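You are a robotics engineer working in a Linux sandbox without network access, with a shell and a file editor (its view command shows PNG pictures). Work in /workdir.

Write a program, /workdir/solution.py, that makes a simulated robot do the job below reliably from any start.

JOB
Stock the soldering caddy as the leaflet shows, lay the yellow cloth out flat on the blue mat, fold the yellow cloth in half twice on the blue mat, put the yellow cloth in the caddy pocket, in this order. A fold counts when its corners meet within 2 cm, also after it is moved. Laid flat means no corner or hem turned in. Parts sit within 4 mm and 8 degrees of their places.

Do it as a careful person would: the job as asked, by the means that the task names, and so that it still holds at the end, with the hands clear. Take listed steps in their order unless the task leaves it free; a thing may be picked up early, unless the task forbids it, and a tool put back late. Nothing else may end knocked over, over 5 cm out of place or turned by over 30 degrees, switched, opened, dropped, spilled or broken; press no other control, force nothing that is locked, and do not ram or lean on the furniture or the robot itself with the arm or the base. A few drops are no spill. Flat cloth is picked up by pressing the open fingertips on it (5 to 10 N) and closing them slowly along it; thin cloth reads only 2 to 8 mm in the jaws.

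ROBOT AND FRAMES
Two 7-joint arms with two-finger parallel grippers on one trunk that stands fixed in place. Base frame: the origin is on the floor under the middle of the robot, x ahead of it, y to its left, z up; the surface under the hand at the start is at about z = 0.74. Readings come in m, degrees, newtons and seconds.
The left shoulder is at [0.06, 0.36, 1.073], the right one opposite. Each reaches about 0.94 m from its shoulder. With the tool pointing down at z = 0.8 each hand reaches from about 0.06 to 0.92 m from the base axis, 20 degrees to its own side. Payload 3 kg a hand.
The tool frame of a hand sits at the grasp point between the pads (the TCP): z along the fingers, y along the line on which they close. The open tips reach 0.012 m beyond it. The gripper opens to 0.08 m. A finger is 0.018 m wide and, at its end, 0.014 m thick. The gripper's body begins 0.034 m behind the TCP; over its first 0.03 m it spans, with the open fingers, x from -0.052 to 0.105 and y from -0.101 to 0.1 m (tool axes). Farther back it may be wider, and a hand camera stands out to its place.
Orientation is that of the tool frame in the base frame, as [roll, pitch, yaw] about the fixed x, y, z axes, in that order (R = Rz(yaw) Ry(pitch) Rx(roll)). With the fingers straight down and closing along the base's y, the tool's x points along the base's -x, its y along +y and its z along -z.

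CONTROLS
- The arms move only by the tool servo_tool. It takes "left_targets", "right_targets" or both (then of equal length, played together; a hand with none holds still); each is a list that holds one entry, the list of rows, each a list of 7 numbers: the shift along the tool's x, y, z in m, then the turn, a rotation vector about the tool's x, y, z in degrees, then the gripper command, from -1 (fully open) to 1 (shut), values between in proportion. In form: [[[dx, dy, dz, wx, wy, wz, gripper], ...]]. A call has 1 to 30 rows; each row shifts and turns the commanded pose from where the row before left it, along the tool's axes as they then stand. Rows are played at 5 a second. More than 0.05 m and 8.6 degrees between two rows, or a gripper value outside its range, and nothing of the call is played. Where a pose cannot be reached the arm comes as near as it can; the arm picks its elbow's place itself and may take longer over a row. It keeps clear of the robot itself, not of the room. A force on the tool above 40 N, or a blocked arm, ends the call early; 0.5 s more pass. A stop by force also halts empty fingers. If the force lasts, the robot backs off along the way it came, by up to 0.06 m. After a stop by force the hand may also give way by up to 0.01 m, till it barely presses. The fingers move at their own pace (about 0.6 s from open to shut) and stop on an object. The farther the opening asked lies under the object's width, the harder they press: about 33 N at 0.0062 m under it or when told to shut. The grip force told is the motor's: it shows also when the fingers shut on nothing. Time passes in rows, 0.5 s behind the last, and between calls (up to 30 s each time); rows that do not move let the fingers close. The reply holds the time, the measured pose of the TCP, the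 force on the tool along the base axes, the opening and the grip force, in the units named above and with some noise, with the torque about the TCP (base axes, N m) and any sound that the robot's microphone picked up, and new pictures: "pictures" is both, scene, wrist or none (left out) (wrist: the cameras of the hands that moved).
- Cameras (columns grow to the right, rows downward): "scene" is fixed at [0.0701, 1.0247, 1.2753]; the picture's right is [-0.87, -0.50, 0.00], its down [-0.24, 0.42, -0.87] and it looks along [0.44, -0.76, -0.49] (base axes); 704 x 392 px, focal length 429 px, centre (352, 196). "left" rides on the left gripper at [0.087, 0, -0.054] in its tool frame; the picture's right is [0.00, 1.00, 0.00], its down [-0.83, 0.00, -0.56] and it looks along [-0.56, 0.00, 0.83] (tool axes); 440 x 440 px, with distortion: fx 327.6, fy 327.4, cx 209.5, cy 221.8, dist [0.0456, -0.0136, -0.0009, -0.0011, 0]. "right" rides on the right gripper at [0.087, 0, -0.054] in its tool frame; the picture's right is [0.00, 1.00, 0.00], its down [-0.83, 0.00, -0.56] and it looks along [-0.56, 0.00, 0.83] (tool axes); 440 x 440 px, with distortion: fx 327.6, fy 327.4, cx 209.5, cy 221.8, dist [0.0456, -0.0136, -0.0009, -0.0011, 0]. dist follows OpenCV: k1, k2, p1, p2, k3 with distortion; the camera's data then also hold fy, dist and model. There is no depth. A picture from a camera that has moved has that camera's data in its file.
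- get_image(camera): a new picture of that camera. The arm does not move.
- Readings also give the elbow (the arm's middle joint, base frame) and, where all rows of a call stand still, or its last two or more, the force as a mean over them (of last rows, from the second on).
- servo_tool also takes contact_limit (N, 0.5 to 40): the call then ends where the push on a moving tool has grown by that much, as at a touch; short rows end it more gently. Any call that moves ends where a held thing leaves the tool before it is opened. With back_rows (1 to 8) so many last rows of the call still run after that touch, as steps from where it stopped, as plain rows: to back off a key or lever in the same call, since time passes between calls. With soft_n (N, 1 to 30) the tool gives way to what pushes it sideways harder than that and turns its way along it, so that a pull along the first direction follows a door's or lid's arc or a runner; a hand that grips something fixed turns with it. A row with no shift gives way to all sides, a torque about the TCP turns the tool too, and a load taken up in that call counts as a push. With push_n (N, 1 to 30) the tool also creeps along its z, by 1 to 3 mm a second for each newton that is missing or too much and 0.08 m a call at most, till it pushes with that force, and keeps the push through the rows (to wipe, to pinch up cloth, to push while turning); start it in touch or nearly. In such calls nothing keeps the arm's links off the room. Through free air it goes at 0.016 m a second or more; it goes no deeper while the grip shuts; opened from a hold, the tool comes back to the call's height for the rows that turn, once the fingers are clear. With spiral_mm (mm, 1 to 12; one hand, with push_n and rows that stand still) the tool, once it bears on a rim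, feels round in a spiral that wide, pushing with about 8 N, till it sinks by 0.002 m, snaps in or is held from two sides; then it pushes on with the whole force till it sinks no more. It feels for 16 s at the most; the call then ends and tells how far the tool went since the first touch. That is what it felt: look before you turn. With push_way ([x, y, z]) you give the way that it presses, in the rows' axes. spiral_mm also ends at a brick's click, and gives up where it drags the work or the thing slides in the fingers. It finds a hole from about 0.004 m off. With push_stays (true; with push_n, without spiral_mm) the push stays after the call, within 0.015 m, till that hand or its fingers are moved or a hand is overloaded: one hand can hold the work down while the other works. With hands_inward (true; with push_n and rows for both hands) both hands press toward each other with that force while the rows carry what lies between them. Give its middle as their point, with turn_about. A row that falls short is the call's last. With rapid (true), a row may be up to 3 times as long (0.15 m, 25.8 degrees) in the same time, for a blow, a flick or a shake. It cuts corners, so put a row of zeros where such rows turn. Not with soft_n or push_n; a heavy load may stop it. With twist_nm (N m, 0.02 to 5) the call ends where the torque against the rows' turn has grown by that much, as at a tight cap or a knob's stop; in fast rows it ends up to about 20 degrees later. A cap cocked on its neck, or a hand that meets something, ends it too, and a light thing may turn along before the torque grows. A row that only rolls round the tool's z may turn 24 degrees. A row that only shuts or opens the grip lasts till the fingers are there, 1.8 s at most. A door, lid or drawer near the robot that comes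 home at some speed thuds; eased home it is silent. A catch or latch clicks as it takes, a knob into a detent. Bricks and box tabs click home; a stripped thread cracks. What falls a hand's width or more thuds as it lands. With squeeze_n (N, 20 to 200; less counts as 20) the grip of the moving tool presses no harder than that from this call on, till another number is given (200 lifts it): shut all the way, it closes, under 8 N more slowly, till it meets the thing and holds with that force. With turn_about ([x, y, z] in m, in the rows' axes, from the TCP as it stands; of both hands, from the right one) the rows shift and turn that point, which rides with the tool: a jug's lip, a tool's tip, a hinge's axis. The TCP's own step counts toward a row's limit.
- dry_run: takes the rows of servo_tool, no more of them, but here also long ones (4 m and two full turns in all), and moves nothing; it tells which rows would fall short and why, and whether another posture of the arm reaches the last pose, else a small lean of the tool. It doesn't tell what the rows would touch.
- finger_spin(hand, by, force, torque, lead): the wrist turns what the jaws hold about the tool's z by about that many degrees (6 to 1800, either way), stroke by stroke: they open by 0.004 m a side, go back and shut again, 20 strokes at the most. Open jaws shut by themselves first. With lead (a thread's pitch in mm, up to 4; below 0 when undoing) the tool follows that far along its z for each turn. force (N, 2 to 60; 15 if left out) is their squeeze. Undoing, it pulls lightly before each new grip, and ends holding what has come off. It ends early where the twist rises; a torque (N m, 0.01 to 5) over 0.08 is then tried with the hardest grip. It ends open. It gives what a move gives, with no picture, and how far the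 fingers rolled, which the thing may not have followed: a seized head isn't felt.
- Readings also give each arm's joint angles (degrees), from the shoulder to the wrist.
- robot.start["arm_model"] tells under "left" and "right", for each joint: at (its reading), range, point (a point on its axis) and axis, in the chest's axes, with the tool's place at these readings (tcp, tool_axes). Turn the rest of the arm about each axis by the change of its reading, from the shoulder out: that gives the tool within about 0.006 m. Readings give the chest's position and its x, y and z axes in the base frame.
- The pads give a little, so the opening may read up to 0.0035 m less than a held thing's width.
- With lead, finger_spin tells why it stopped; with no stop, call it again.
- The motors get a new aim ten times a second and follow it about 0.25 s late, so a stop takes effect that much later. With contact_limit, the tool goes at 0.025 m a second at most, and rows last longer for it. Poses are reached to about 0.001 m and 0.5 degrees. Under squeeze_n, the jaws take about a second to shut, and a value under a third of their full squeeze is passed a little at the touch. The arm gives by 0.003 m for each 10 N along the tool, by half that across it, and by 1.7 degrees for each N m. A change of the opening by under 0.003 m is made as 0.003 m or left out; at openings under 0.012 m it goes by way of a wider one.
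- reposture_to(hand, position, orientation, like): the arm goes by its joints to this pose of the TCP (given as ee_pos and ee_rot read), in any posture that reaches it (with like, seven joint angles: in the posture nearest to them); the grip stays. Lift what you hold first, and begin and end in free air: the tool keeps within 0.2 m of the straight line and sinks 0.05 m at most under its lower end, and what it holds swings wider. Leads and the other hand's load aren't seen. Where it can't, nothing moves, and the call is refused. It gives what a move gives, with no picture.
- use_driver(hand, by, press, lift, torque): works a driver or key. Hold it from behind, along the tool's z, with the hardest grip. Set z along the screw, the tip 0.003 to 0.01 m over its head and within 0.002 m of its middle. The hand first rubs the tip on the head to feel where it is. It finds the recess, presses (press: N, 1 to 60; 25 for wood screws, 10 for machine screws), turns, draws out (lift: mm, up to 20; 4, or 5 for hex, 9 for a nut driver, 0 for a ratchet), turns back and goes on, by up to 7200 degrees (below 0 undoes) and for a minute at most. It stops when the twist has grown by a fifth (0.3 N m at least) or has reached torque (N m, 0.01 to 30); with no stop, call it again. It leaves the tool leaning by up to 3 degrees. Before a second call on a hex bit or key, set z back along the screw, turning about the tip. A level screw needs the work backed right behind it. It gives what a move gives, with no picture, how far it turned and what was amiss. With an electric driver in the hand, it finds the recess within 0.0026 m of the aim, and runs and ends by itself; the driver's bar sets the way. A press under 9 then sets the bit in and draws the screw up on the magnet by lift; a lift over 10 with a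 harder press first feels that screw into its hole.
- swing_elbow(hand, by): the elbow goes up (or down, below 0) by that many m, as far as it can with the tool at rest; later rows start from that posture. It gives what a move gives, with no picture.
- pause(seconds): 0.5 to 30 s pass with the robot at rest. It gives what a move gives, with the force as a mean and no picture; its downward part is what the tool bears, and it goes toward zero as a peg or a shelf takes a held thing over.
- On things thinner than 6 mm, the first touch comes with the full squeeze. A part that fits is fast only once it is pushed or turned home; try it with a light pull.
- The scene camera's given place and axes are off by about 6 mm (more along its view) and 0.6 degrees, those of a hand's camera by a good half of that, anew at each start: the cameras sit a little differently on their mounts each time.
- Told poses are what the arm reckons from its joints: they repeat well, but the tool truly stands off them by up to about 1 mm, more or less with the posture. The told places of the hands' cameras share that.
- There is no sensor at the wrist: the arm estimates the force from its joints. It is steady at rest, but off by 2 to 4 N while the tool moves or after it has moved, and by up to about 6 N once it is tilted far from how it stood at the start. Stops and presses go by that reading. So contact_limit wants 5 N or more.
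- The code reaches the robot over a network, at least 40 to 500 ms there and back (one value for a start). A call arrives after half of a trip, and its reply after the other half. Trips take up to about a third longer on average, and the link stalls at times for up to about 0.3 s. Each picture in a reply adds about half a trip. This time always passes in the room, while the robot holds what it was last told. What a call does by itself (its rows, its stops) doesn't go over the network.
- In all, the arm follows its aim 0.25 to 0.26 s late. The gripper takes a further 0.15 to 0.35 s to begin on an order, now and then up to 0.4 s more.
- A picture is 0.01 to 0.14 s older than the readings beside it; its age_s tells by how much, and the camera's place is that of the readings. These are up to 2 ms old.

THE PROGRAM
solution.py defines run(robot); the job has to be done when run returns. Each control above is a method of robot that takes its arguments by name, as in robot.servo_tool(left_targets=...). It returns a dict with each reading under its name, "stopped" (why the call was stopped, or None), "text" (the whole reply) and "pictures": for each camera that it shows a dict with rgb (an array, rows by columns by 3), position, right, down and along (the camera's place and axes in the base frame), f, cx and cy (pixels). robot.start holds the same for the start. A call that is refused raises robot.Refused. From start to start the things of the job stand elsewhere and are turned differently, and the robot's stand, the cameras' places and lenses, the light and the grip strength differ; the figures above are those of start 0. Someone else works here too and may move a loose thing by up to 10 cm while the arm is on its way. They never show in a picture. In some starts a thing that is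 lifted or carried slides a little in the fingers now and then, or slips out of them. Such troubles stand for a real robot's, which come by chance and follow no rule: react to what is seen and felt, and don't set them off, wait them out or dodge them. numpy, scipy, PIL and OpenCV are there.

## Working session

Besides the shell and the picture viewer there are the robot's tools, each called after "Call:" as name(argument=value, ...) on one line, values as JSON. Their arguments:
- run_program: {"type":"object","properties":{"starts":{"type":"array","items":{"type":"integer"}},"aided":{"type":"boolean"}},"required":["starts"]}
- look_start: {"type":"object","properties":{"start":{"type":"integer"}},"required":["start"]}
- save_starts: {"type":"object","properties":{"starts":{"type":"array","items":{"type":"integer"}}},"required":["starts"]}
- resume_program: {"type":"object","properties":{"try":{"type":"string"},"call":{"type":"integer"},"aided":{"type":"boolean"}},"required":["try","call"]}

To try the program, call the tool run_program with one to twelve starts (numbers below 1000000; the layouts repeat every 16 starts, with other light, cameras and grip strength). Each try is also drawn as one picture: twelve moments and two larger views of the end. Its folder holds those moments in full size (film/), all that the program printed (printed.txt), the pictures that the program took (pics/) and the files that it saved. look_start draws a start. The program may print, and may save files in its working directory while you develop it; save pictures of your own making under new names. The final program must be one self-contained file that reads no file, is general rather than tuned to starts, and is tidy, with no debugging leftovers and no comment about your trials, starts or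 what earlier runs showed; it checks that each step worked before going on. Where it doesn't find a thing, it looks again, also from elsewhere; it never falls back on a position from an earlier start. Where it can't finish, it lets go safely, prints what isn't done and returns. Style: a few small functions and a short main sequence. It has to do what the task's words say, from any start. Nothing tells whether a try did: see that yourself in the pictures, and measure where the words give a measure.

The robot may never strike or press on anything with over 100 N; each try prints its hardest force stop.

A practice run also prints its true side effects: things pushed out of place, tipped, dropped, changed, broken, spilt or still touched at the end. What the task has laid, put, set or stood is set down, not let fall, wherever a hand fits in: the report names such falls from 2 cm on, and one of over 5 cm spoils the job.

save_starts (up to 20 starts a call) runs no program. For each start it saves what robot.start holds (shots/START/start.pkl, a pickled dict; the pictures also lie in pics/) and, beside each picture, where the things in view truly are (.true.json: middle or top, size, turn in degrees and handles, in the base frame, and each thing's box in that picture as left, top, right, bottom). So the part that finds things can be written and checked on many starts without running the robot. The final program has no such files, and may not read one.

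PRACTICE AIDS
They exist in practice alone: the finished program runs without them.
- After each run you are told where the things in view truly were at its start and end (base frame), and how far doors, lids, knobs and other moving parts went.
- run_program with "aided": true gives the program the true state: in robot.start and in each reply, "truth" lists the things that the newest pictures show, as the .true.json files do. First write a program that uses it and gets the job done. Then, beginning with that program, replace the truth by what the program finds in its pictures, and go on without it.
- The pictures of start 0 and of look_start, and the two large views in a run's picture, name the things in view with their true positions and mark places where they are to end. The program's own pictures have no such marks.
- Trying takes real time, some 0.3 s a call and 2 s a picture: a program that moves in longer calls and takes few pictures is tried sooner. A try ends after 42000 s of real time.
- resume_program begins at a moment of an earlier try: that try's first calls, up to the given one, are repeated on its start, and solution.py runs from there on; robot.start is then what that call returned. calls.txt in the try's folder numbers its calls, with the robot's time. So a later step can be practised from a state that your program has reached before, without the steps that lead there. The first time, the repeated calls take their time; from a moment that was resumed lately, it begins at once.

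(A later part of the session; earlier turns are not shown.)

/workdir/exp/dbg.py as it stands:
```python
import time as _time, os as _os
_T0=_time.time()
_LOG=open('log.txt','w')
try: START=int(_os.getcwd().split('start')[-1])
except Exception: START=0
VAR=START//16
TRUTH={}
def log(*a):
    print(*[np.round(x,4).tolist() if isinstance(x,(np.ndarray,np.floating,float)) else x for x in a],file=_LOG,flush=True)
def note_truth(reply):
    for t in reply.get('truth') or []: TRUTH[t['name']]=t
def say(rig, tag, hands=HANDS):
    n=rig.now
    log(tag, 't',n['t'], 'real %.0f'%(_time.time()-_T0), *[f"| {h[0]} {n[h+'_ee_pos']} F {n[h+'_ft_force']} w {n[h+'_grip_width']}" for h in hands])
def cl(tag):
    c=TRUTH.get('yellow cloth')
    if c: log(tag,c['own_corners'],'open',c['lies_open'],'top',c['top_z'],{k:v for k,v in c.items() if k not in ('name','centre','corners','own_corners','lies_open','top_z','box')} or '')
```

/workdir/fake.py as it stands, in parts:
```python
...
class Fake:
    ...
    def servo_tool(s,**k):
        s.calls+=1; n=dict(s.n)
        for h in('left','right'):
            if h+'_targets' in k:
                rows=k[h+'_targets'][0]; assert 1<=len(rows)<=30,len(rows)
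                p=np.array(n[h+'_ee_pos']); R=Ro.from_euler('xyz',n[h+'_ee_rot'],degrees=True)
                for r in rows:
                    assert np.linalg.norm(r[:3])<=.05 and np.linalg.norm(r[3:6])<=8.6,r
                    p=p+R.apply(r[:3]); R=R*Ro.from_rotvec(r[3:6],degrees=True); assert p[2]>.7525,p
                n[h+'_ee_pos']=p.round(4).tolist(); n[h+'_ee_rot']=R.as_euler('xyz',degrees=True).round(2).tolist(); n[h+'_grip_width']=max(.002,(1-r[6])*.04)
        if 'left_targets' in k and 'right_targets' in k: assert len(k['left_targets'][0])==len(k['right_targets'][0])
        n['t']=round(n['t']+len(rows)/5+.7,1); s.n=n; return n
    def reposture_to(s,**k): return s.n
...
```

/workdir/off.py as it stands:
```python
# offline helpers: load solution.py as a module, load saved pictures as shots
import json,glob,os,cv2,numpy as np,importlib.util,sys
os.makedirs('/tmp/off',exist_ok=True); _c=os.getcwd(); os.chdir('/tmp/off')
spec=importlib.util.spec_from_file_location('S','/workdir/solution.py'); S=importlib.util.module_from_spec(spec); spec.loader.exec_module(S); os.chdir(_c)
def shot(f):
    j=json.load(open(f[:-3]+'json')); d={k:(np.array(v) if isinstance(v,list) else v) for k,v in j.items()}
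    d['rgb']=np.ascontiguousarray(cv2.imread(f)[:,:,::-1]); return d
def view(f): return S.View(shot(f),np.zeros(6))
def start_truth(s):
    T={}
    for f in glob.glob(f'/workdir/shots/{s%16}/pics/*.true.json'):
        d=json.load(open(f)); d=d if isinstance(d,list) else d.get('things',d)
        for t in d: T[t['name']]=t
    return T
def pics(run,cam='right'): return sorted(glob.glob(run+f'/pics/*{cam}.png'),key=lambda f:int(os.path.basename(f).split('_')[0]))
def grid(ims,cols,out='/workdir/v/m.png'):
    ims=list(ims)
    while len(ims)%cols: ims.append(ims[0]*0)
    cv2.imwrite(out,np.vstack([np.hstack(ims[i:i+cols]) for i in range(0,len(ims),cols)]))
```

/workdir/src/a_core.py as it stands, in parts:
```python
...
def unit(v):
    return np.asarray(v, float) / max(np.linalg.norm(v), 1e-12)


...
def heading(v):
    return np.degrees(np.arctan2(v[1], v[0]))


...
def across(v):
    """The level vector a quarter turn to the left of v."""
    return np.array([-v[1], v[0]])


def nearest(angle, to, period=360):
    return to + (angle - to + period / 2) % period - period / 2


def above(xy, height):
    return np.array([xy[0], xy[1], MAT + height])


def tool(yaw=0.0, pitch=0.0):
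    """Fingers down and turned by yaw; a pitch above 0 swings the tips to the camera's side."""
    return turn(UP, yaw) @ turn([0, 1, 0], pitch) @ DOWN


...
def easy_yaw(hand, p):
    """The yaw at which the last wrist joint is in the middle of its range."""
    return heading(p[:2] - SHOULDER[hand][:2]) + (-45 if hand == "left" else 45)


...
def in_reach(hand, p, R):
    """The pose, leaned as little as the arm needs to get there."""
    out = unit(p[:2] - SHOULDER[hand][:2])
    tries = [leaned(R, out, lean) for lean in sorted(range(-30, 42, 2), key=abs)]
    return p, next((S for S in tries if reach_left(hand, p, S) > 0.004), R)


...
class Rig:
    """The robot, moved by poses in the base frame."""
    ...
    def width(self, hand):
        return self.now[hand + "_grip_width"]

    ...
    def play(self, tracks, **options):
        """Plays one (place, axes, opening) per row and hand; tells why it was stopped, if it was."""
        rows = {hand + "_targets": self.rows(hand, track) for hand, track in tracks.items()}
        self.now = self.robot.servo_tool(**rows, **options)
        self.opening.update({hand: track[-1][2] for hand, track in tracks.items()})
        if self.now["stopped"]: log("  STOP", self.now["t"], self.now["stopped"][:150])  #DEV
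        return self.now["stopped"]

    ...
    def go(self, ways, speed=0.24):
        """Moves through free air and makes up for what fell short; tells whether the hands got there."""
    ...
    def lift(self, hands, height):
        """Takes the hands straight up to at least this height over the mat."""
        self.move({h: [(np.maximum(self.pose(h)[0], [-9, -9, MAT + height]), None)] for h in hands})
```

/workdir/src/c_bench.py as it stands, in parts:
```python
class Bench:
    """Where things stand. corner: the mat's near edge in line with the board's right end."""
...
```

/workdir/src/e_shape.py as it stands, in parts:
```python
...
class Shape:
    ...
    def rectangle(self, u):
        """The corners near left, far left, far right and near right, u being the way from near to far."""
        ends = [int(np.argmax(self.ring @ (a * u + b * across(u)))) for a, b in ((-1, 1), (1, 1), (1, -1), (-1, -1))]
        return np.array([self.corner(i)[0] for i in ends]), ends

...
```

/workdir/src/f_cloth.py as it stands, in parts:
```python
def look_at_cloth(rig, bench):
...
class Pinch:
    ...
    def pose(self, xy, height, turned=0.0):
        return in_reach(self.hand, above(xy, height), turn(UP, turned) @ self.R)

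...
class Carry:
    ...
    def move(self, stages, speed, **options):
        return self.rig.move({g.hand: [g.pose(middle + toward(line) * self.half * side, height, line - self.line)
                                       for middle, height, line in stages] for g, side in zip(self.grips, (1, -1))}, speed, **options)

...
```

View /workdir/v/m.png

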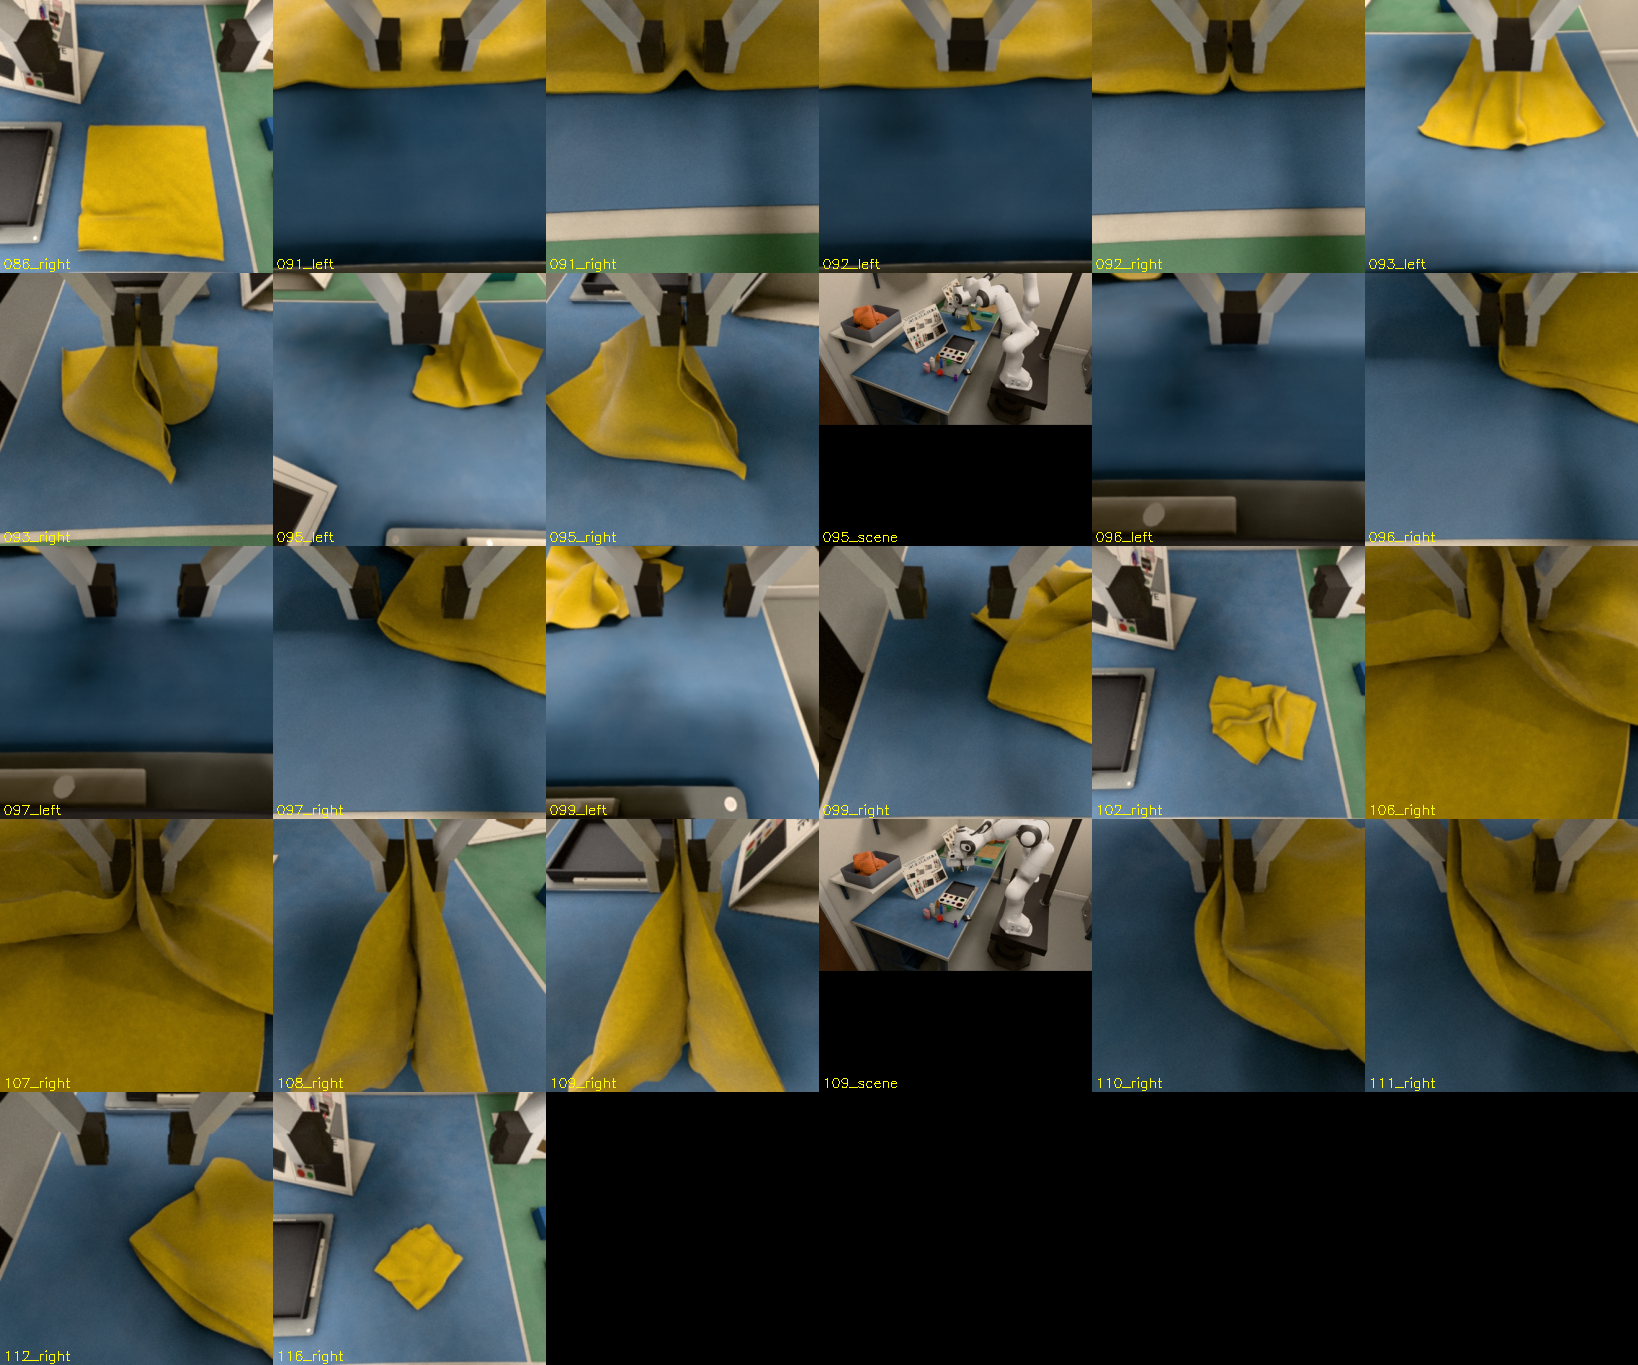

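```bash
cd /workdir
cat > exp/e12.py <<'E'
LEAN,OVER,DROP=14,0.003,.014
def oc(): return np.array(TRUTH['yellow cloth']['own_corners'])
def trial(rig,h,xy,R,wide,push,step,axis):
    rig.go({h:[(*in_reach(h,above(xy,.05),R),wide)]})
    rig.move({h:[in_reach(h,above(xy,z),R) for z in (.03,.024,.02,.018,.018)]},pictures='wrist'); note_truth(rig.now); c0=oc(); f0=np.array(rig.now[h+'_ft_force'])
    ws=np.r_[[wide]*4,np.arange(wide-step,.012,-step),.012,.012]
    s=rig.play({h:[(*rig.pose(h),w) for w in ws]},push_n=push,squeeze_n=20,pictures='wrist'); note_truth(rig.now)
    log('T',h,wide,push,step,'f0',f0,'f',rig.now[h+'_ft_force'],'z',rig.pose(h)[0][2],'w',rig.width(h),'moved',np.round((oc()-c0)[:,:2]@axis*1000).astype(int),'t',rig.now['t'])
    ws=np.r_[[rig.width(h)]*3,np.arange(rig.width(h)+.01,wide,.01),wide,wide]
    rig.play({h:[(*rig.pose(h),w) for w in ws]},push_n=5)
    rig.lift([h],.05)
def run(robot):
    rig=Rig(robot); bench=Bench(np.array([.535,.27])); u=np.array([1.,0])
    shape=look_at_cloth(rig,bench)
    (nl,fl,fr,nr),_=shape.rectangle(u)
    V=[(.06,7,.005),(.08,7,.005),(.06,10,.005),(.08,5,.01),(.06,5,.003),(.08,10,.01)]; k=0
    for a,b,c in((nr,fr,nl),(fl,fr,nl),(nl,fl,nr),(nl,nr,fl)):
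        d=unit(b-a); n=across(d)*np.sign(across(d)@(c-a))
        for s in(.25,.5,.75):
            xy=a+(b-a)*s+n*.014; h='right'
            yaw=nearest(heading(n),easy_yaw(h,above(xy,0)))
            if abs(yaw-easy_yaw(h,above(xy,0)))>150: yaw+=180
            trial(rig,h,xy,tool(yaw),*V[k%6],d); k+=1
        rig.lift([h],.1)
    look_at_cloth(rig,bench)
E
./build.sh src/a_core.py src/b_view.py exp/dbg.py src/c_bench.py src/e_shape.py src/f_cloth.py exp/e12.py && python3 fake.py | tail -3
```

```text
546 solution.py
T right 0.08 10 0.01 f0 [0.0, 0.0, 0.1] f [0.0, 0.0, 0.1] z 0.758 w 0.012 moved [0, 0, 0, 0] t 135.9
state [[0.702, -0.122, 0.744], [0.647, -0.193, 0.741], [0.547, -0.156, 0.741], [0.551, -0.037, 0.741]] open 0.28 top 0.795 
```

Call:
resume_program(try="010_start49", call=59, aided=true)

```text
start 49: the program ran to its end; ended at 318 s after 72 calls; force stops 7, the hardest at 118 N; side effects: none; picture: runs/017_start49/film.png
truly, at the start (base frame, m): cleaner bottle middle [0.62, 0.485, 0.796], turned 93.0 degrees; flux bottle middle [0.615, 0.404, 0.79], turned -68.0 degrees; solder paste jar middle [0.519, 0.408, 0.772], turned -145.0 degrees; solder tube middle [0.556, 0.461, 0.789], turned -54.0 degrees; tip tinner pot middle [0.533, 0.529, 0.765], turned -121.0 degrees; solder mask bottle middle [0.408, 0.534, 0.776], turned 127.0 degrees; swab box middle [0.638, 0.538, 0.778], turned 165.0 degrees; braid box middle [0.36, 0.431, 0.749], turned -52.0 degrees; yellow cloth middle [0.592, -0.141, 0.757], its own corners [[0.702, -0.122, 0.744], [0.647, -0.193, 0.741], [0.547, -0.156, 0.741], [0.551, -0.037, 0.741]], 28% lying open; blue mat top [0.745, 0.195, 0.74], turned 90.0 degrees; caddy pocket top [0.535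, 0.141, 0.754], turned -90.0 degrees; soldering caddy middle [0.535, 0.204, 0.761], turned -90.0 degrees; caddy board middle [0.535, 0.27, 0.75], turned -90.0 degrees
truly, at the end (base frame, m): cleaner bottle middle [0.62, 0.485, 0.796], turned 93.0 degrees; flux bottle middle [0.615, 0.404, 0.79], turned -68.0 degrees; solder paste jar middle [0.519, 0.408, 0.772], turned -145.0 degrees; solder tube middle [0.556, 0.461, 0.789], turned -54.0 degrees; tip tinner pot middle [0.533, 0.529, 0.765], turned -121.0 degrees; solder mask bottle middle [0.408, 0.534, 0.776], turned 127.0 degrees; swab box middle [0.638, 0.538, 0.778], turned 165.0 degrees; braid box middle [0.36, 0.431, 0.749], turned -52.0 degrees; yellow cloth middle [0.528, -0.19, 0.744], its own corners [[0.391, -0.339, 0.745], [0.399, -0.061, 0.754], [0.648, -0.039, 0.749], [0.681, -0.299, 0.741]], 87% lying open; blue mat top [0.745, 0.195, 0.74], turned 90.0 degrees; caddy pocket top [0.535, 0.141, 0.754], turned -90.0 degrees; soldering caddy middle [0.535, 0.204, 0.761], turned -90.0 degrees; caddy board middle [0.535, 0.27, 0.75], turned -90.0 degrees; caddy leaflet middle [0.871, 0.162, 0.873], turned -104.0 degrees
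```

```bash
cd /workdir && cut -c1-200 runs/017_start49/log.txt | tail -n +3; python3 - <<'E'
from off import *
fs=pics('runs/017_start49'); fs=[f for f in fs if int(os.path.basename(f)[:3])>86]
ims=[cv2.resize(cv2.imread(f)[::-1,::-1][:220],None,fx=.8,fy=.8) for f in fs[1:-1:2]]+[cv2.resize(cv2.imread(fs[-1])[::-1,::-1][220:],None,fx=.8,fy=.8)]
grid(ims,4)
E
```

```text
state [[0.37, -0.34, 0.746], [0.387, -0.059, 0.755], [0.661, -0.05, 0.75], [0.663, -0.342, 0.741]] open 0.97 top 0.755 
  STOP 179.2 stopped in row 5 (right hand): the force on the tool passed its limit at 118 N (the readings are from after the stop); the commanded pose is now the m
T right 0.06 7 0.005 f0 [-1.7, 0.0, -1.4] f [-0.8, 0.3, 0.0] z 0.7543 w 0.053 moved [0, 0, 0, 0] t 179.2
  STOP 187.4 stopped in row 4 (right hand): the force on the tool passed its limit at 82 N (the readings are from after the stop); the commanded pose is now the me
T right 0.08 7 0.005 f0 [-1.7, -0.3, -1.5] f [0.5, 0.3, -0.2] z 0.7547 w 0.0797 moved [0, 0, 0, 0] t 187.4
  STOP 195.1 stopped in row 3 (right hand): the force on the tool passed its limit at 49 N (the readings are from after the stop); the commanded pose is now the me
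T right 0.06 10 0.005 f0 [0.5, 0.4, -1.1] f [0.0, -0.5, 1.6] z 0.7539 w 0.06 moved [0, 0, 0, 0] t 195.1
T right 0.08 5 0.01 f0 [-0.2, -0.3, -1.9] f [-1.9, 0.0, 4.9] z 0.7539 w 0.0127 moved [2, 0, 32, -27] t 209.7
  STOP 224.9 stopped in row 15 (right hand): the held thing left the tool; the commanded pose is now the measured one
T right 0.06 5 0.003 f0 [-0.4, -0.6, -1.0] f [-1.0, 0.8, 0.4] z 0.7542 w 0.0252 moved [2, 0, 6, -10] t 224.9
  STOP 237.9 stopped in row 12 (right hand): the held thing left the tool; the commanded pose is now the measured one
T right 0.08 10 0.01 f0 [0.2, 0.1, 0.2] f [-1.6, 0.8, 0.5] z 0.7543 w 0.013 moved [4, -1, 7, -32] t 237.9
  STOP 249.5 stopped in row 5 (right hand): the force on the tool passed its limit at 99 N (the readings are from after the stop); the commanded pose is now the me
T right 0.06 7 0.005 f0 [-0.2, -0.3, -1.6] f [0.5, -0.5, -1.5] z 0.7544 w 0.054 moved [0, 2, 0, 0] t 249.5
T right 0.08 7 0.005 f0 [-0.3, -1.2, 0.0] f [0.3, 0.0, 7.5] z 0.7541 w 0.0122 moved [-5, 26, -26, 0] t 263.7
  STOP 264.9 stopped in row 3 (right hand): the held thing left the tool; the commanded pose is now the measured one
T right 0.06 10 0.005 f0 [-0.2, 0.0, -0.8] f [1.1, 1.2, 9.9] z 0.7539 w 0.0115 moved [0, 0, -18, 0] t 275.5
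  STOP 288.0 stopped in row 5 (right hand): the force on the tool passed its limit at 58 N (the readings are from after the stop); the commanded pose is now the me
T right 0.08 5 0.01 f0 [-0.8, 1.6, -2.1] f [-0.2, 1.5, -2.0] z 0.7547 w 0.071 moved [-1, 2, 0, 0] t 288.0
  STOP 289.5 stopped in row 4 (right hand): the force on the tool passed its limit at 70 N (the readings are from after the stop); the commanded pose is now the me
T right 0.06 5 0.003 f0 [1.4, 0.1, 0.3] f [1.5, 0.2, 5.5] z 0.7537 w 0.0106 moved [-5, 17, 0, 0] t 302.0
  STOP 310.4 stopped in row 4 (right hand): the force on the tool passed its limit at 53 N (the readings are from after the stop); the commanded pose is now the me
T right 0.08 10 0.01 f0 [-0.6, 0.2, -0.6] f [0.1, 1.6, -1.2] z 0.7547 w 0.0794 moved [1, 0, 0, 0] t 310.4
state [[0.391, -0.339, 0.745], [0.399, -0.061, 0.754], [0.648, -0.039, 0.749], [0.681, -0.299, 0.741]] open 0.87 top 0.76 
```

View /workdir/v/m.png

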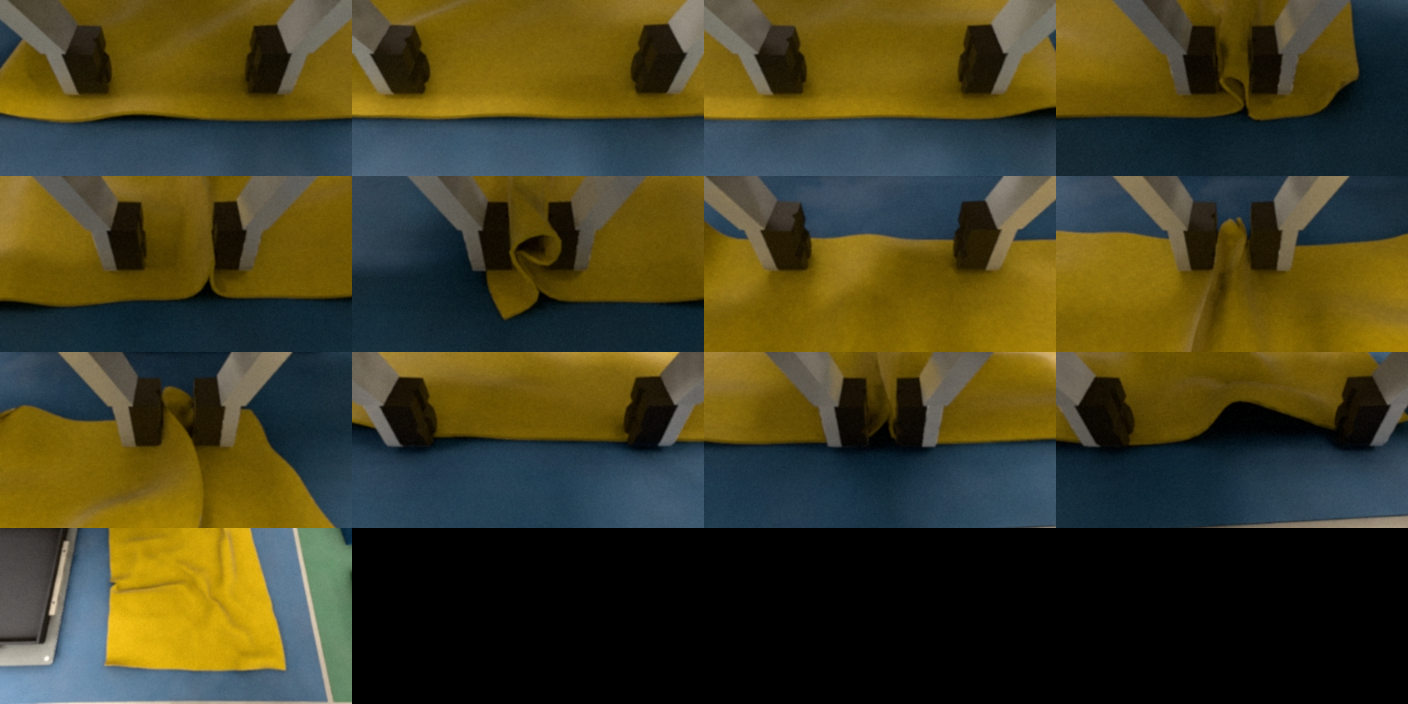

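```bash
cd /workdir
cat > exp/e13.py <<'E'
LEAN,OVER,DROP=14,0.003,.014
def run(robot):
    rig=Rig(robot); bench=Bench(np.array([.535,.27])); u=np.array([1.,0])
    shape=look_at_cloth(rig,bench); h='right'; k=0
    for x in (.43,.475,.52,.565,.61):
      for y in (-.28,-.24,-.2,-.16,-.12):
        mode='ABCDE'[(k+k//5)%5]; k+=1; xy=np.array([x,y]); w=0 if mode=='D' else .06
        R=tool(0,10 if mode=='C' else 0); dz=.0015 if mode=='C' else 0
        rig.move({h:[(above(xy,.035),R,w)]+[(above(xy,z+dz),R,w) for z in (.026,.02,.018,.018)]}); f0=rig.now[h+'_ft_force']
        if mode in 'AB':
            zs=np.r_[.017,.016,np.linspace(.0155,.0115,17 if mode=='A' else 5),.0115,.0115]
            s=rig.play({h:[(above(xy,z),R,w) for z in zs]})
        else: s=rig.play({h:[(*rig.pose(h),w)]*8},push_n=3 if mode=='E' else 7)
        log(mode,xy,'f0',f0,'f',rig.now[h+'_ft_force'],'tq',rig.now[h+'_ft_torque'],'z',rig.pose(h)[0][2],'t',rig.now['t'],'real %.0f'%(_time.time()-_T0))
        if k==1 or s: log(rig.now['text'][:900].replace('\n',' | ')) if k<8 else 0
        rig.lift([h],.035)
E
./build.sh src/a_core.py src/b_view.py exp/dbg.py src/c_bench.py src/e_shape.py src/f_cloth.py exp/e13.py && sed -i 's/assert p\[2\]>.7525/assert p[2]>.750/' fake.py && sed -i "s/n\['t'\]=round/n['text']=''; n['t']=round/" fake.py && python3 fake.py | tail -3
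```

```text
537 solution.py
C [0.61, -0.16] f0 [0.0, 0.0, 0.1] f [0.0, 0.0, 0.1] tq [0.0, 0.0, 0.0] z 0.7595 t 143.5 real 0
D [0.61, -0.12] f0 [0.0, 0.0, 0.1] f [0.0, 0.0, 0.1] tq [0.0, 0.0, 0.0] z 0.758 t 148.6 real 0
```

Call:
resume_program(try="010_start49", call=59)

```text
start 49: the program ran to its end; ended at 311 s after 80 calls; force stops 10, the hardest at 66 N; side effects: none; picture: runs/018_start49/film.png
truly, at the start (base frame, m): cleaner bottle middle [0.62, 0.485, 0.796], turned 93.0 degrees; flux bottle middle [0.615, 0.404, 0.79], turned -68.0 degrees; solder paste jar middle [0.519, 0.408, 0.772], turned -145.0 degrees; solder tube middle [0.556, 0.461, 0.789], turned -54.0 degrees; tip tinner pot middle [0.533, 0.529, 0.765], turned -121.0 degrees; solder mask bottle middle [0.408, 0.534, 0.776], turned 127.0 degrees; swab box middle [0.638, 0.538, 0.778], turned 165.0 degrees; braid box middle [0.36, 0.431, 0.749], turned -52.0 degrees; yellow cloth middle [0.592, -0.141, 0.757], its own corners [[0.702, -0.122, 0.744], [0.647, -0.193, 0.741], [0.547, -0.156, 0.741], [0.551, -0.037, 0.741]], 28% lying open; blue mat top [0.745, 0.195, 0.74], turned 90.0 degrees; caddy pocket top [0.535, 0.141, 0.754], turned -90.0 degrees; soldering caddy middle [0.535, 0.204, 0.761], turned -90.0 degrees; caddy board middle [0.535, 0.27, 0.75], turned -90.0 degrees
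truly, at the end (base frame, m): cleaner bottle middle [0.62, 0.485, 0.796], turned 93.0 degrees; flux bottle middle [0.615, 0.404, 0.79], turned -68.0 degrees; solder paste jar middle [0.519, 0.408, 0.772], turned -145.0 degrees; solder tube middle [0.556, 0.461, 0.789], turned -54.0 degrees; tip tinner pot middle [0.533, 0.529, 0.765], turned -121.0 degrees; solder mask bottle middle [0.408, 0.534, 0.776], turned 127.0 degrees; swab box middle [0.638, 0.538, 0.778], turned 165.0 degrees; braid box middle [0.36, 0.431, 0.749], turned -52.0 degrees; yellow cloth middle [0.519, -0.197, 0.742], its own corners [[0.37, -0.34, 0.746], [0.387, -0.059, 0.755], [0.661, -0.05, 0.75], [0.663, -0.342, 0.741]], 97% lying open; blue mat top [0.745, 0.195, 0.74], turned 90.0 degrees; caddy pocket top [0.535, 0.141, 0.754], turned -90.0 degrees; soldering caddy middle [0.535, 0.204, 0.761], turned -90.0 degrees; caddy board middle [0.535, 0.27, 0.75], turned -90.0 degrees; caddy leaflet middle [0.871, 0.162, 0.873], turned -104.0 degrees; logger box middle [0.475, -0.51, 0.76], turned -87.0 degrees
```

```bash
cd /workdir && cut -c1-900 runs/018_start49/log.txt | tail -n +3 | sed 's/(the readings are.*measured one//; s/(the readings are from.*//'
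```

```text
  STOP 180.6 stopped in row 21 (right hand): the force on the tool passed its limit at 47 N 
A [0.43, -0.28] f0 [0.1, 0.5, -1.6] f [-0.7, 1.1, 0.7] tq [-0.13, -0.08, 0.02] z 0.754 t 180.6 real 65
t: 180.6 | left_ee_pos: [0.4909, 0.2591, 1.0397] | left_ee_rot: [-180.0, -0.2, 120.1] | left_ft_force: [-2.1, 0.3, 0.0] | left_mean force: [-2.59, 0.58, 0.6] | left_ft_torque: [-0.23, -0.31, 0.09] | left_grip_width: 0.0799 | left_gripper_force: 0.0 | left_joint angles: [12.6, -15.8, 0.7, 140.8, 0.0, 55.2, -46.7] | left_elbow: [0.0531, 0.3614, 1.4001] | right_ee_pos: [0.4301, -0.2797, 0.754] | right_ee_rot: [-180.0, -0.1, 179.9] | right_ft_force: [-0.7, 1.1, 0.7] | right_mean force: [-4.71, 1.41, 12.03] | right_ft_torque: [-0.13, -0.08, 0.02] | right_grip_width: 0.059 | right_gripper_force: 0.1 | right_joint angles: [16.7, 20.6, -1.8, 156.2, 11.5, 3.3, 3.7] | right_elbow: [0.2412, -0.3079, 1.34] | right joints allow a turn about the tool's z of: [160.0, -270.0] | chest position: [-0.0, 0.0001, 1.0729] | chest axes: [[1.0, 0.0, -0.0001], [0.0, 1.0, 0.0], [0.0001, 0.0, 1.0]] | stops so far:
  STOP 185.5 stopped in row 8 (right hand): the force on the tool passed its limit at 47 N 
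B [0.43, -0.24] f0 [-1.7, -0.6, 0.9] f [-2.5, -0.1, -1.6] tq [-0.06, -0.25, 0.06] z 0.7541 t 185.5 real 93
t: 185.5 | left_ee_pos: [0.4905, 0.2593, 1.0396] | left_ee_rot: [-180.0, -0.2, 120.1] | left_ft_force: [-2.5, 1.2, -0.7] | left_ft_torque: [-0.44, -0.39, 0.05] | left_grip_width: 0.0799 | left_gripper_force: 0.1 | left_joint angles: [12.6, -15.8, 0.7, 140.8, 0.0, 55.2, -46.7] | left_elbow: [0.0531, 0.3614, 1.4001] | right_ee_pos: [0.4297, -0.2397, 0.7541] | right_ee_rot: [179.9, 0.0, 179.9] | right_ft_force: [-2.5, -0.1, -1.6] | right_ft_torque: [-0.06, -0.25, 0.06] | right_grip_width: 0.059 | right_gripper_force: 0.0 | right_joint angles: [22.5, 21.2, -2.0, 154.5, 11.1, 4.4, 9.7] | right_elbow: [0.2381, -0.289, 1.3381] | right joints allow a turn about the tool's z of: [150.0, -280.0] | chest position: [-0.0003, 0.0001, 1.0729] | chest axes: [[1.0, 0.0, 0.0002], [0.0, 1.0, 0.0], [-0.0002, 0.0, 1.0]] | stops so far: 2, the hardest at 47 N | stopped in row 8 (right hand): the force on the
C [0.43, -0.2] f0 [-1.1, 0.8, -0.2] f [-4.3, -1.1, 17.2] tq [0.26, -0.14, -0.03] z 0.7547 t 190.5 real 122
  STOP 194.9 stopped in row 5 (right hand): the force on the tool passed its limit at 63 N 
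D [0.43, -0.16] f0 [1.0, 1.0, -1.1] f [0.3, -0.3, 0.0] tq [-0.02, 0.12, 0.08] z 0.7542 t 194.9 real 146
t: 194.9 | left_ee_pos: [0.4906, 0.2593, 1.0396] | left_ee_rot: [-180.0, -0.2, 120.1] | left_ft_force: [-2.9, 1.7, 0.7] | left_mean force: [-2.91, 1.94, 1.0] | left_ft_torque: [-0.37, -0.43, 0.07] | left_grip_width: 0.0799 | left_gripper_force: 0.1 | left_joint angles: [12.6, -15.8, 0.7, 140.8, 0.0, 55.2, -46.7] | left_elbow: [0.0531, 0.3614, 1.4001] | right_ee_pos: [0.4293, -0.1602, 0.7542] | right_ee_rot: [179.9, -0.1, -179.8] | right_ft_force: [0.3, -0.3, 0.0] | right_mean force: [-1.06, 0.02, 3.16] | right_ft_torque: [-0.02, 0.12, 0.08] | right_grip_width: 0.0 | right_gripper_force: 33.1 | right_joint angles: [32.8, 23.2, -2.6, 149.2, 8.7, 7.8, 21.6] | right_elbow: [0.2302, -0.2552, 1.3312] | right joints allow a turn about the tool's z of: [140.0, -290.0] | chest position: [-0.0002, 0.0001, 1.0729] | chest axes: [[1.0, 0.0, 0.0001], [0.0, 1.0, 0.0], [-0.0001, 0.0, 1.0]] | stops so f
  STOP 195.6 stopped in row 1 (right hand): the force on the tool passed its limit at 48 N 
  STOP 199.4 stopped in row 7 (right hand): the force on the tool passed its limit at 48 N 
E [0.43, -0.12] f0 [-1.1, 3.0, -1.2] f [0.6, 2.0, 2.0] tq [-0.17, 0.07, 0.05] z 0.7538 t 199.4 real 182
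t: 199.4 | left_ee_pos: [0.4906, 0.2592, 1.0397] | left_ee_rot: [-180.0, -0.2, 120.1] | left_ft_force: [-3.8, 1.0, 0.1] | left_mean force: [-2.73, 1.06, 0.54] | left_ft_torque: [-0.33, -0.55, 0.1] | left_grip_width: 0.0799 | left_gripper_force: 0.1 | left_joint angles: [12.6, -15.8, 0.7, 140.8, 0.0, 55.2, -46.7] | left_elbow: [0.0531, 0.3614, 1.4001] | right_ee_pos: [0.4297, -0.1196, 0.7538] | right_ee_rot: [179.9, 0.1, 180.0] | right_ft_force: [0.6, 2.0, 2.0] | right_mean force: [-1.56, 2.07, 1.85] | right_ft_torque: [-0.17, 0.07, 0.05] | right_grip_width: 0.0598 | right_gripper_force: 0.1 | right_joint angles: [37.9, 24.9, -3.2, 145.6, 8.4, 9.5, 26.7] | right_elbow: [0.227, -0.2359, 1.325] | right joints allow a turn about the tool's z of: [130.0, -290.0] | chest position: [-0.0002, -0.0, 1.0729] | chest axes: [[1.0, 0.0, 0.0001], [0.0, 1.0, 0.0001], [-0.0001, -0.0001, 1.0]] | stops so
B [0.475, -0.28] f0 [-0.4, 0.1, -1.0] f [-6.6, -3.2, 20.3] tq [0.05, 0.12, 0.22] z 0.7535 t 205.2 real 215
  STOP 209.6 stopped in row 6 (right hand): the force on the tool passed its limit at 66 N 
C [0.475, -0.24] f0 [-0.7, 1.8, 0.5] f [-0.6, 3.3, -0.7] tq [-0.44, -0.01, 0.21] z 0.7562 t 209.6 real 243
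t: 209.6 | left_ee_pos: [0.4907, 0.2592, 1.0396] | left_ee_rot: [-180.0, -0.3, 120.1] | left_ft_force: [-3.1, 2.2, 0.2] | left_mean force: [-3.85, 1.62, 0.31] | left_ft_torque: [-0.52, -0.46, 0.23] | left_grip_width: 0.0799 | left_gripper_force: 0.0 | left_joint angles: [12.6, -15.8, 0.7, 140.8, 0.0, 55.2, -46.7] | left_elbow: [0.0531, 0.3614, 1.4001] | right_ee_pos: [0.4749, -0.2397, 0.7562] | right_ee_rot: [-180.0, -9.6, 179.9] | right_ft_force: [-0.6, 3.3, -0.7] | right_mean force: [-1.96, 1.51, 3.95] | right_ft_torque: [-0.44, -0.01, 0.21] | right_grip_width: 0.0598 | right_gripper_force: 0.0 | right_joint angles: [18.9, 24.4, -2.3, 141.5, 9.2, 23.7, 8.1] | right_elbow: [0.2551, -0.2969, 1.3272] | right joints allow a turn about the tool's z of: [150.0, -270.0] | chest position: [-0.0001, 0.0001, 1.0729] | chest axes: [[1.0, 0.0, 0.0], [0.0, 1.0, 0.0], [0.0, 0.0, 1.0]] | stops so far
  STOP 213.8 stopped in row 4 (right hand): the force on the tool passed its limit at 57 N 
D [0.475, -0.2] f0 [1.4, 0.0, -0.7] f [-0.5, -0.4, 4.5] tq [-0.18, 0.14, 0.06] z 0.7537 t 213.8 real 264
E [0.475, -0.16] f0 [0.7, -0.1, -0.9] f [-2.1, -1.6, 13.2] tq [-0.25, 0.24, 0.06] z 0.7537 t 218.8 real 293
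  STOP 226.6 stopped in row 21 (right hand): the force on the tool passed its limit at 46 N 
A [0.475, -0.12] f0 [0.1, 1.4, -0.9] f [0.1, 0.7, 0.0] tq [-0.15, 0.11, -0.08] z 0.7543 t 226.6 real 336
C [0.52, -0.28] f0 [-0.8, 1.0, 0.5] f [-2.2, 0.7, 11.6] tq [-0.13, 0.06, 0.0] z 0.755 t 232.1 real 363
  STOP 236.2 stopped in row 4 (right hand): the force on the tool passed its limit at 49 N 
D [0.52, -0.24] f0 [0.4, 1.4, -2.7] f [-0.6, 1.2, -2.2] tq [-0.3, 0.02, 0.06] z 0.7539 t 236.2 real 383
  STOP 240.9 stopped in row 8 (right hand): the force on the tool passed its limit at 51 N 
E [0.52, -0.2] f0 [-0.8, 1.3, -0.3] f [0.8, 0.3, -0.6] tq [-0.07, 0.12, 0.01] z 0.7543 t 240.9 real 402
A [0.52, -0.16] f0 [0.0, 0.7, -0.4] f [-0.9, 0.1, 6.3] tq [-0.23, 0.05, 0.01] z 0.7534 t 248.7 real 432
B [0.52, -0.12] f0 [0.5, 0.1, 0.2] f [-7.3, -3.7, 17.9] tq [-0.6, 0.53, -0.17] z 0.7536 t 254.0 real 451
D [0.565, -0.28] f0 [0.4, 0.2, -0.3] f [0.2, 0.0, 0.3] tq [-0.06, 0.03, 0.18] z 0.7537 t 259.6 real 470
E [0.565, -0.24] f0 [0.4, 0.4, 0.4] f [0.6, 0.1, -0.3] tq [-0.09, 0.0, 0.09] z 0.7539 t 264.6 real 489
A [0.565, -0.2] f0 [-0.3, 1.2, -0.7] f [-3.8, 0.4, 7.8] tq [-0.25, -0.07, 0.18] z 0.7535 t 271.9 real 520
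B [0.565, -0.16] f0 [0.5, 1.1, -0.8] f [1.2, 0.8, -0.9] tq [-0.23, -0.06, 0.11] z 0.7535 t 277.0 real 543
C [0.565, -0.12] f0 [-0.4, 1.1, -0.9] f [-2.5, -0.3, 8.9] tq [-0.34, -0.24, 0.04] z 0.7547 t 282.1 real 572
E [0.61, -0.28] f0 [0.1, 0.9, -1.4] f [-1.2, 0.8, 0.9] tq [-0.17, -0.07, -0.03] z 0.7537 t 287.7 real 604
A [0.61, -0.24] f0 [0.9, -1.5, -0.8] f [2.3, -1.3, 2.0] tq [0.13, 0.19, 0.11] z 0.7536 t 295.3 real 642
B [0.61, -0.2] f0 [-0.4, 1.7, 1.2] f [-0.9, 0.5, 2.9] tq [-0.22, -0.07, 0.1] z 0.7535 t 300.3 real 664
C [0.61, -0.16] f0 [-0.6, 0.2, 0.6] f [-1.3, 0.8, 6.0] tq [-0.37, -0.1, 0.09] z 0.7547 t 305.3 real 687
D [0.61, -0.12] f0 [0.3, -0.4, -0.4] f [-3.0, -1.6, 6.4] tq [-0.12, 0.03, 0.14] z 0.7534 t 310.3 real 709
```

```bash
cd /workdir
cat > exp/e13.py <<'E'
LEAN,OVER,DROP=14,0.003,.014
def touch(rig,h,xy,R,w,tag):
    dz=abs(R[2,0])*.009+abs(R[2,1])*(w/2+.014)-.012*(1+R[2,2])
    rig.go({h:[(above(xy,.04+dz),R,w)]}); rig.move({h:[(above(xy,z+dz),R,w) for z in (.026,.02,.018)]})
    s=rig.play({h:[(*rig.pose(h),w)]*10},push_n=7)
    log(tag,h,xy,'f',rig.now[h+'_ft_force'],'mean',rig.now.get(h+'_mean force'),'z',rig.pose(h)[0][2],'q',np.round(rig.now[h+'_joint angles']).astype(int))
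    rig.lift([h],.04)
def run(robot):
    rig=Rig(robot); bench=Bench(np.array([.535,.27])); u=np.array([1.,0])
    shape=look_at_cloth(rig,bench)
    pts=[(.43,-.28),(.43,-.16),(.475,-.2),(.52,-.24),(.475,-.12)]
    for tag,R in (('tips to robot',tool(0,-25)),('tips away',tool(0,25)),('yaw50',tool(50))):
        for p in pts: touch(rig,'right',np.array(p),R,0.0,tag)
    rig.go({'right':[(above([.45,-.3],.2),tool(0)),(above([.45,-.55],.25),tool(0))]})
    rig.go({'left':[(above([.43,-.2],.2),tool(-90))]})
    for w in (0.0,.06):
        for p in pts: touch(rig,'left',np.array(p),tool(-90),w,'left %s'%w)
E
./build.sh src/a_core.py src/b_view.py exp/dbg.py src/c_bench.py src/e_shape.py src/f_cloth.py exp/e13.py && python3 fake.py | tail -1
```

```text
538 solution.py
```

Call:
resume_program(try="010_start49", call=59)

```text
start 49: the program ran to its end; ended at 343 s after 107 calls; force stops 3, the hardest at 59 N; side effects: none; picture: runs/019_start49/film.png
truly, at the start (base frame, m): cleaner bottle middle [0.62, 0.485, 0.796], turned 93.0 degrees; flux bottle middle [0.615, 0.404, 0.79], turned -68.0 degrees; solder paste jar middle [0.519, 0.408, 0.772], turned -145.0 degrees; solder tube middle [0.556, 0.461, 0.789], turned -54.0 degrees; tip tinner pot middle [0.533, 0.529, 0.765], turned -121.0 degrees; solder mask bottle middle [0.408, 0.534, 0.776], turned 127.0 degrees; swab box middle [0.638, 0.538, 0.778], turned 165.0 degrees; braid box middle [0.36, 0.431, 0.749], turned -52.0 degrees; yellow cloth middle [0.592, -0.141, 0.757], its own corners [[0.702, -0.122, 0.744], [0.647, -0.193, 0.741], [0.547, -0.156, 0.741], [0.551, -0.037, 0.741]], 28% lying open; blue mat top [0.745, 0.195, 0.74], turned 90.0 degrees; caddy pocket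 top [0.535, 0.141, 0.754], turned -90.0 degrees; soldering caddy middle [0.535, 0.204, 0.761], turned -90.0 degrees; caddy board middle [0.535, 0.27, 0.75], turned -90.0 degrees
truly, at the end (base frame, m): cleaner bottle middle [0.62, 0.485, 0.796], turned 93.0 degrees; flux bottle middle [0.615, 0.404, 0.79], turned -68.0 degrees; solder paste jar middle [0.519, 0.408, 0.772], turned -145.0 degrees; solder tube middle [0.556, 0.461, 0.789], turned -54.0 degrees; tip tinner pot middle [0.533, 0.529, 0.765], turned -121.0 degrees; solder mask bottle middle [0.408, 0.534, 0.776], turned 127.0 degrees; swab box middle [0.638, 0.538, 0.778], turned 165.0 degrees; braid box middle [0.36, 0.431, 0.749], turned -52.0 degrees; yellow cloth middle [0.519, -0.197, 0.742], its own corners [[0.371, -0.341, 0.747], [0.387, -0.059, 0.755], [0.661, -0.05, 0.75], [0.663, -0.342, 0.741]], 97% lying open; blue mat top [0.745, 0.195, 0.74], turned 90.0 degrees; caddy pocket top [0.535, 0.141, 0.754], turned -90.0 degrees; logger box middle [0.475, -0.51, 0.76], turned -87.0 degrees; brown carton left bottom flap middle [0.435, -0.67, 0.748], turned to 0.0 degrees (shut 90.0, open 0.0); brown carton left wall middle [0.515, -0.67, 0.748], turned to 2.0 degrees (shut 90.0, open 0.0); brown carton front bottom flap middle [0.431, -0.705, 0.742], turned to 0.0 degrees (shut 90.0, open 0.0); brown carton middle [0.515, -0.705, 0.742], turned -90.0 degrees
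truly, parts that move: brown carton left bottom flap turns from 90 (shut) to 0 (open) degrees: 0 at the start, 0 to 0 on the way, 0 at the end; brown carton left wall turns from 90 (shut) to 0 (open) degrees: 2 at the start, 2 to 2 on the way, 2 at the end; brown carton front bottom flap turns from 90 (shut) to 0 (open) degrees: 0 at the start, 0 to 0 on the way, 0 at the end
```

```bash
cd /workdir && cut -c1-200 runs/019_start49/log.txt | tail -n +3 | sed 's/(the readings are.*//; s/the force on the tool passed its limit//'
```

```text
tips to robot right [0.43, -0.28] f [-7.1, -5.5, 10.0] mean [-3.11, -1.62, 3.99] z 0.756 q [-79, 64, 63, 156, -134, 53, 93]
  STOP 187.9 stopped in row 9 (right hand):  at 48 N 
tips to robot right [0.43, -0.16] f [-1.1, 0.3, 0.1] mean [-3.13, -1.45, 4.37] z 0.7561 q [-58, 70, 67, 150, -128, 64, 104]
  STOP 193.2 stopped in row 8 (right hand):  at 47 N 
tips to robot right [0.475, -0.2] f [0.7, 0.8, -1.2] mean [-2.06, -1.79, 4.66] z 0.7567 q [-62, 70, 66, 146, -127, 59, 97]
tips to robot right [0.52, -0.24] f [-12.0, -13.6, 26.9] mean [-2.03, -3.0, 5.32] z 0.756 q [-65, 69, 65, 140, -126, 54, 89]
tips to robot right [0.475, -0.12] f [-7.2, -8.8, 17.6] mean [-2.55, -1.01, 4.6] z 0.7562 q [-48, 72, 67, 140, -123, 64, 102]
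tips away right [0.43, -0.28] f [1.5, 4.1, 5.2] mean [0.6, 2.82, 5.7] z 0.7562 q [-69, 72, 69, 135, -69, 75, 55]
tips away right [0.43, -0.16] f [1.9, 1.7, 6.8] mean [1.46, 1.67, 5.4] z 0.7561 q [-51, 75, 69, 129, -66, 73, 66]
tips away right [0.475, -0.2] f [1.6, 1.7, 5.3] mean [2.07, 2.08, 5.3] z 0.7561 q [-53, 74, 69, 124, -65, 75, 59]
tips away right [0.52, -0.24] f [-1.9, 0.2, 8.1] mean [-2.05, 0.29, 7.26] z 0.7561 q [-53, 74, 68, 117, -63, 78, 52]
tips away right [0.475, -0.12] f [-0.4, -1.1, 8.5] mean [-0.22, -0.19, 6.36] z 0.7559 q [-41, 75, 68, 118, -62, 73, 64]
  STOP 244.4 stopped in row 8 (right hand):  at 59 N 
yaw50 right [0.43, -0.28] f [0.0, -1.4, 0.6] mean [-2.53, -0.39, 5.14] z 0.7539 q [-75, 66, 67, 148, -96, 58, 20]
yaw50 right [0.43, -0.16] f [-1.3, -1.4, 9.4] mean [-0.48, -0.78, 5.86] z 0.7534 q [-55, 70, 68, 141, -94, 60, 34]
yaw50 right [0.475, -0.2] f [-4.0, -2.2, 15.9] mean [0.05, -1.11, 6.17] z 0.7536 q [-58, 69, 67, 137, -91, 60, 25]
yaw50 right [0.52, -0.24] f [-2.4, -1.6, 7.1] mean [-2.24, -1.11, 5.94] z 0.7536 q [-61, 69, 67, 132, -89, 59, 16]
yaw50 right [0.475, -0.12] f [-2.4, -2.0, 7.7] mean [-1.94, -1.62, 5.83] z 0.7536 q [-45, 71, 67, 131, -89, 60, 31]
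left 0.0 left [0.43, -0.28] f [-5.9, 4.2, 6.9] mean [-5.6, 3.63, 5.83] z 0.7536 q [49, 61, 15, 73, -18, 48, -21]
left 0.0 left [0.43, -0.16] f [-5.6, 5.1, 7.0] mean [-4.91, 4.2, 4.79] z 0.7534 q [40, 46, 15, 104, -20, 34, -23]
left 0.0 left [0.475, -0.2] f [-4.5, 2.7, 6.9] mean [-3.8, 2.1, 5.05] z 0.7537 q [40, 54, 16, 88, -19, 41, -26]
left 0.0 left [0.52, -0.24] f [-4.8, 4.2, 7.0] mean [-3.96, 3.11, 5.1] z 0.7533 q [42, 65, 15, 66, -18, 52, -30]
left 0.0 left [0.475, -0.12] f [-5.9, 3.4, 7.1] mean [-5.17, 2.76, 5.33] z 0.7535 q [34, 45, 15, 105, -20, 32, -28]
left 0.06 left [0.43, -0.28] f [-2.5, 3.7, 6.3] mean [-2.39, 3.43, 5.66] z 0.7537 q [48, 61, 16, 73, -19, 48, -21]
left 0.06 left [0.43, -0.16] f [-5.2, 3.7, 6.9] mean [-5.09, 3.54, 6.09] z 0.7537 q [39, 46, 16, 104, -20, 34, -22]
left 0.06 left [0.475, -0.2] f [-5.8, 5.2, 8.1] mean [-4.96, 3.83, 5.39] z 0.7536 q [40, 54, 16, 88, -20, 41, -26]
left 0.06 left [0.52, -0.24] f [-5.2, 3.4, 6.4] mean [-4.8, 3.0, 6.06] z 0.7536 q [42, 65, 16, 66, -18, 52, -30]
left 0.06 left [0.475, -0.12] f [-6.2, 3.6, 5.8] mean [-6.09, 3.37, 5.66] z 0.7536 q [34, 45, 16, 104, -20, 33, -28]
```

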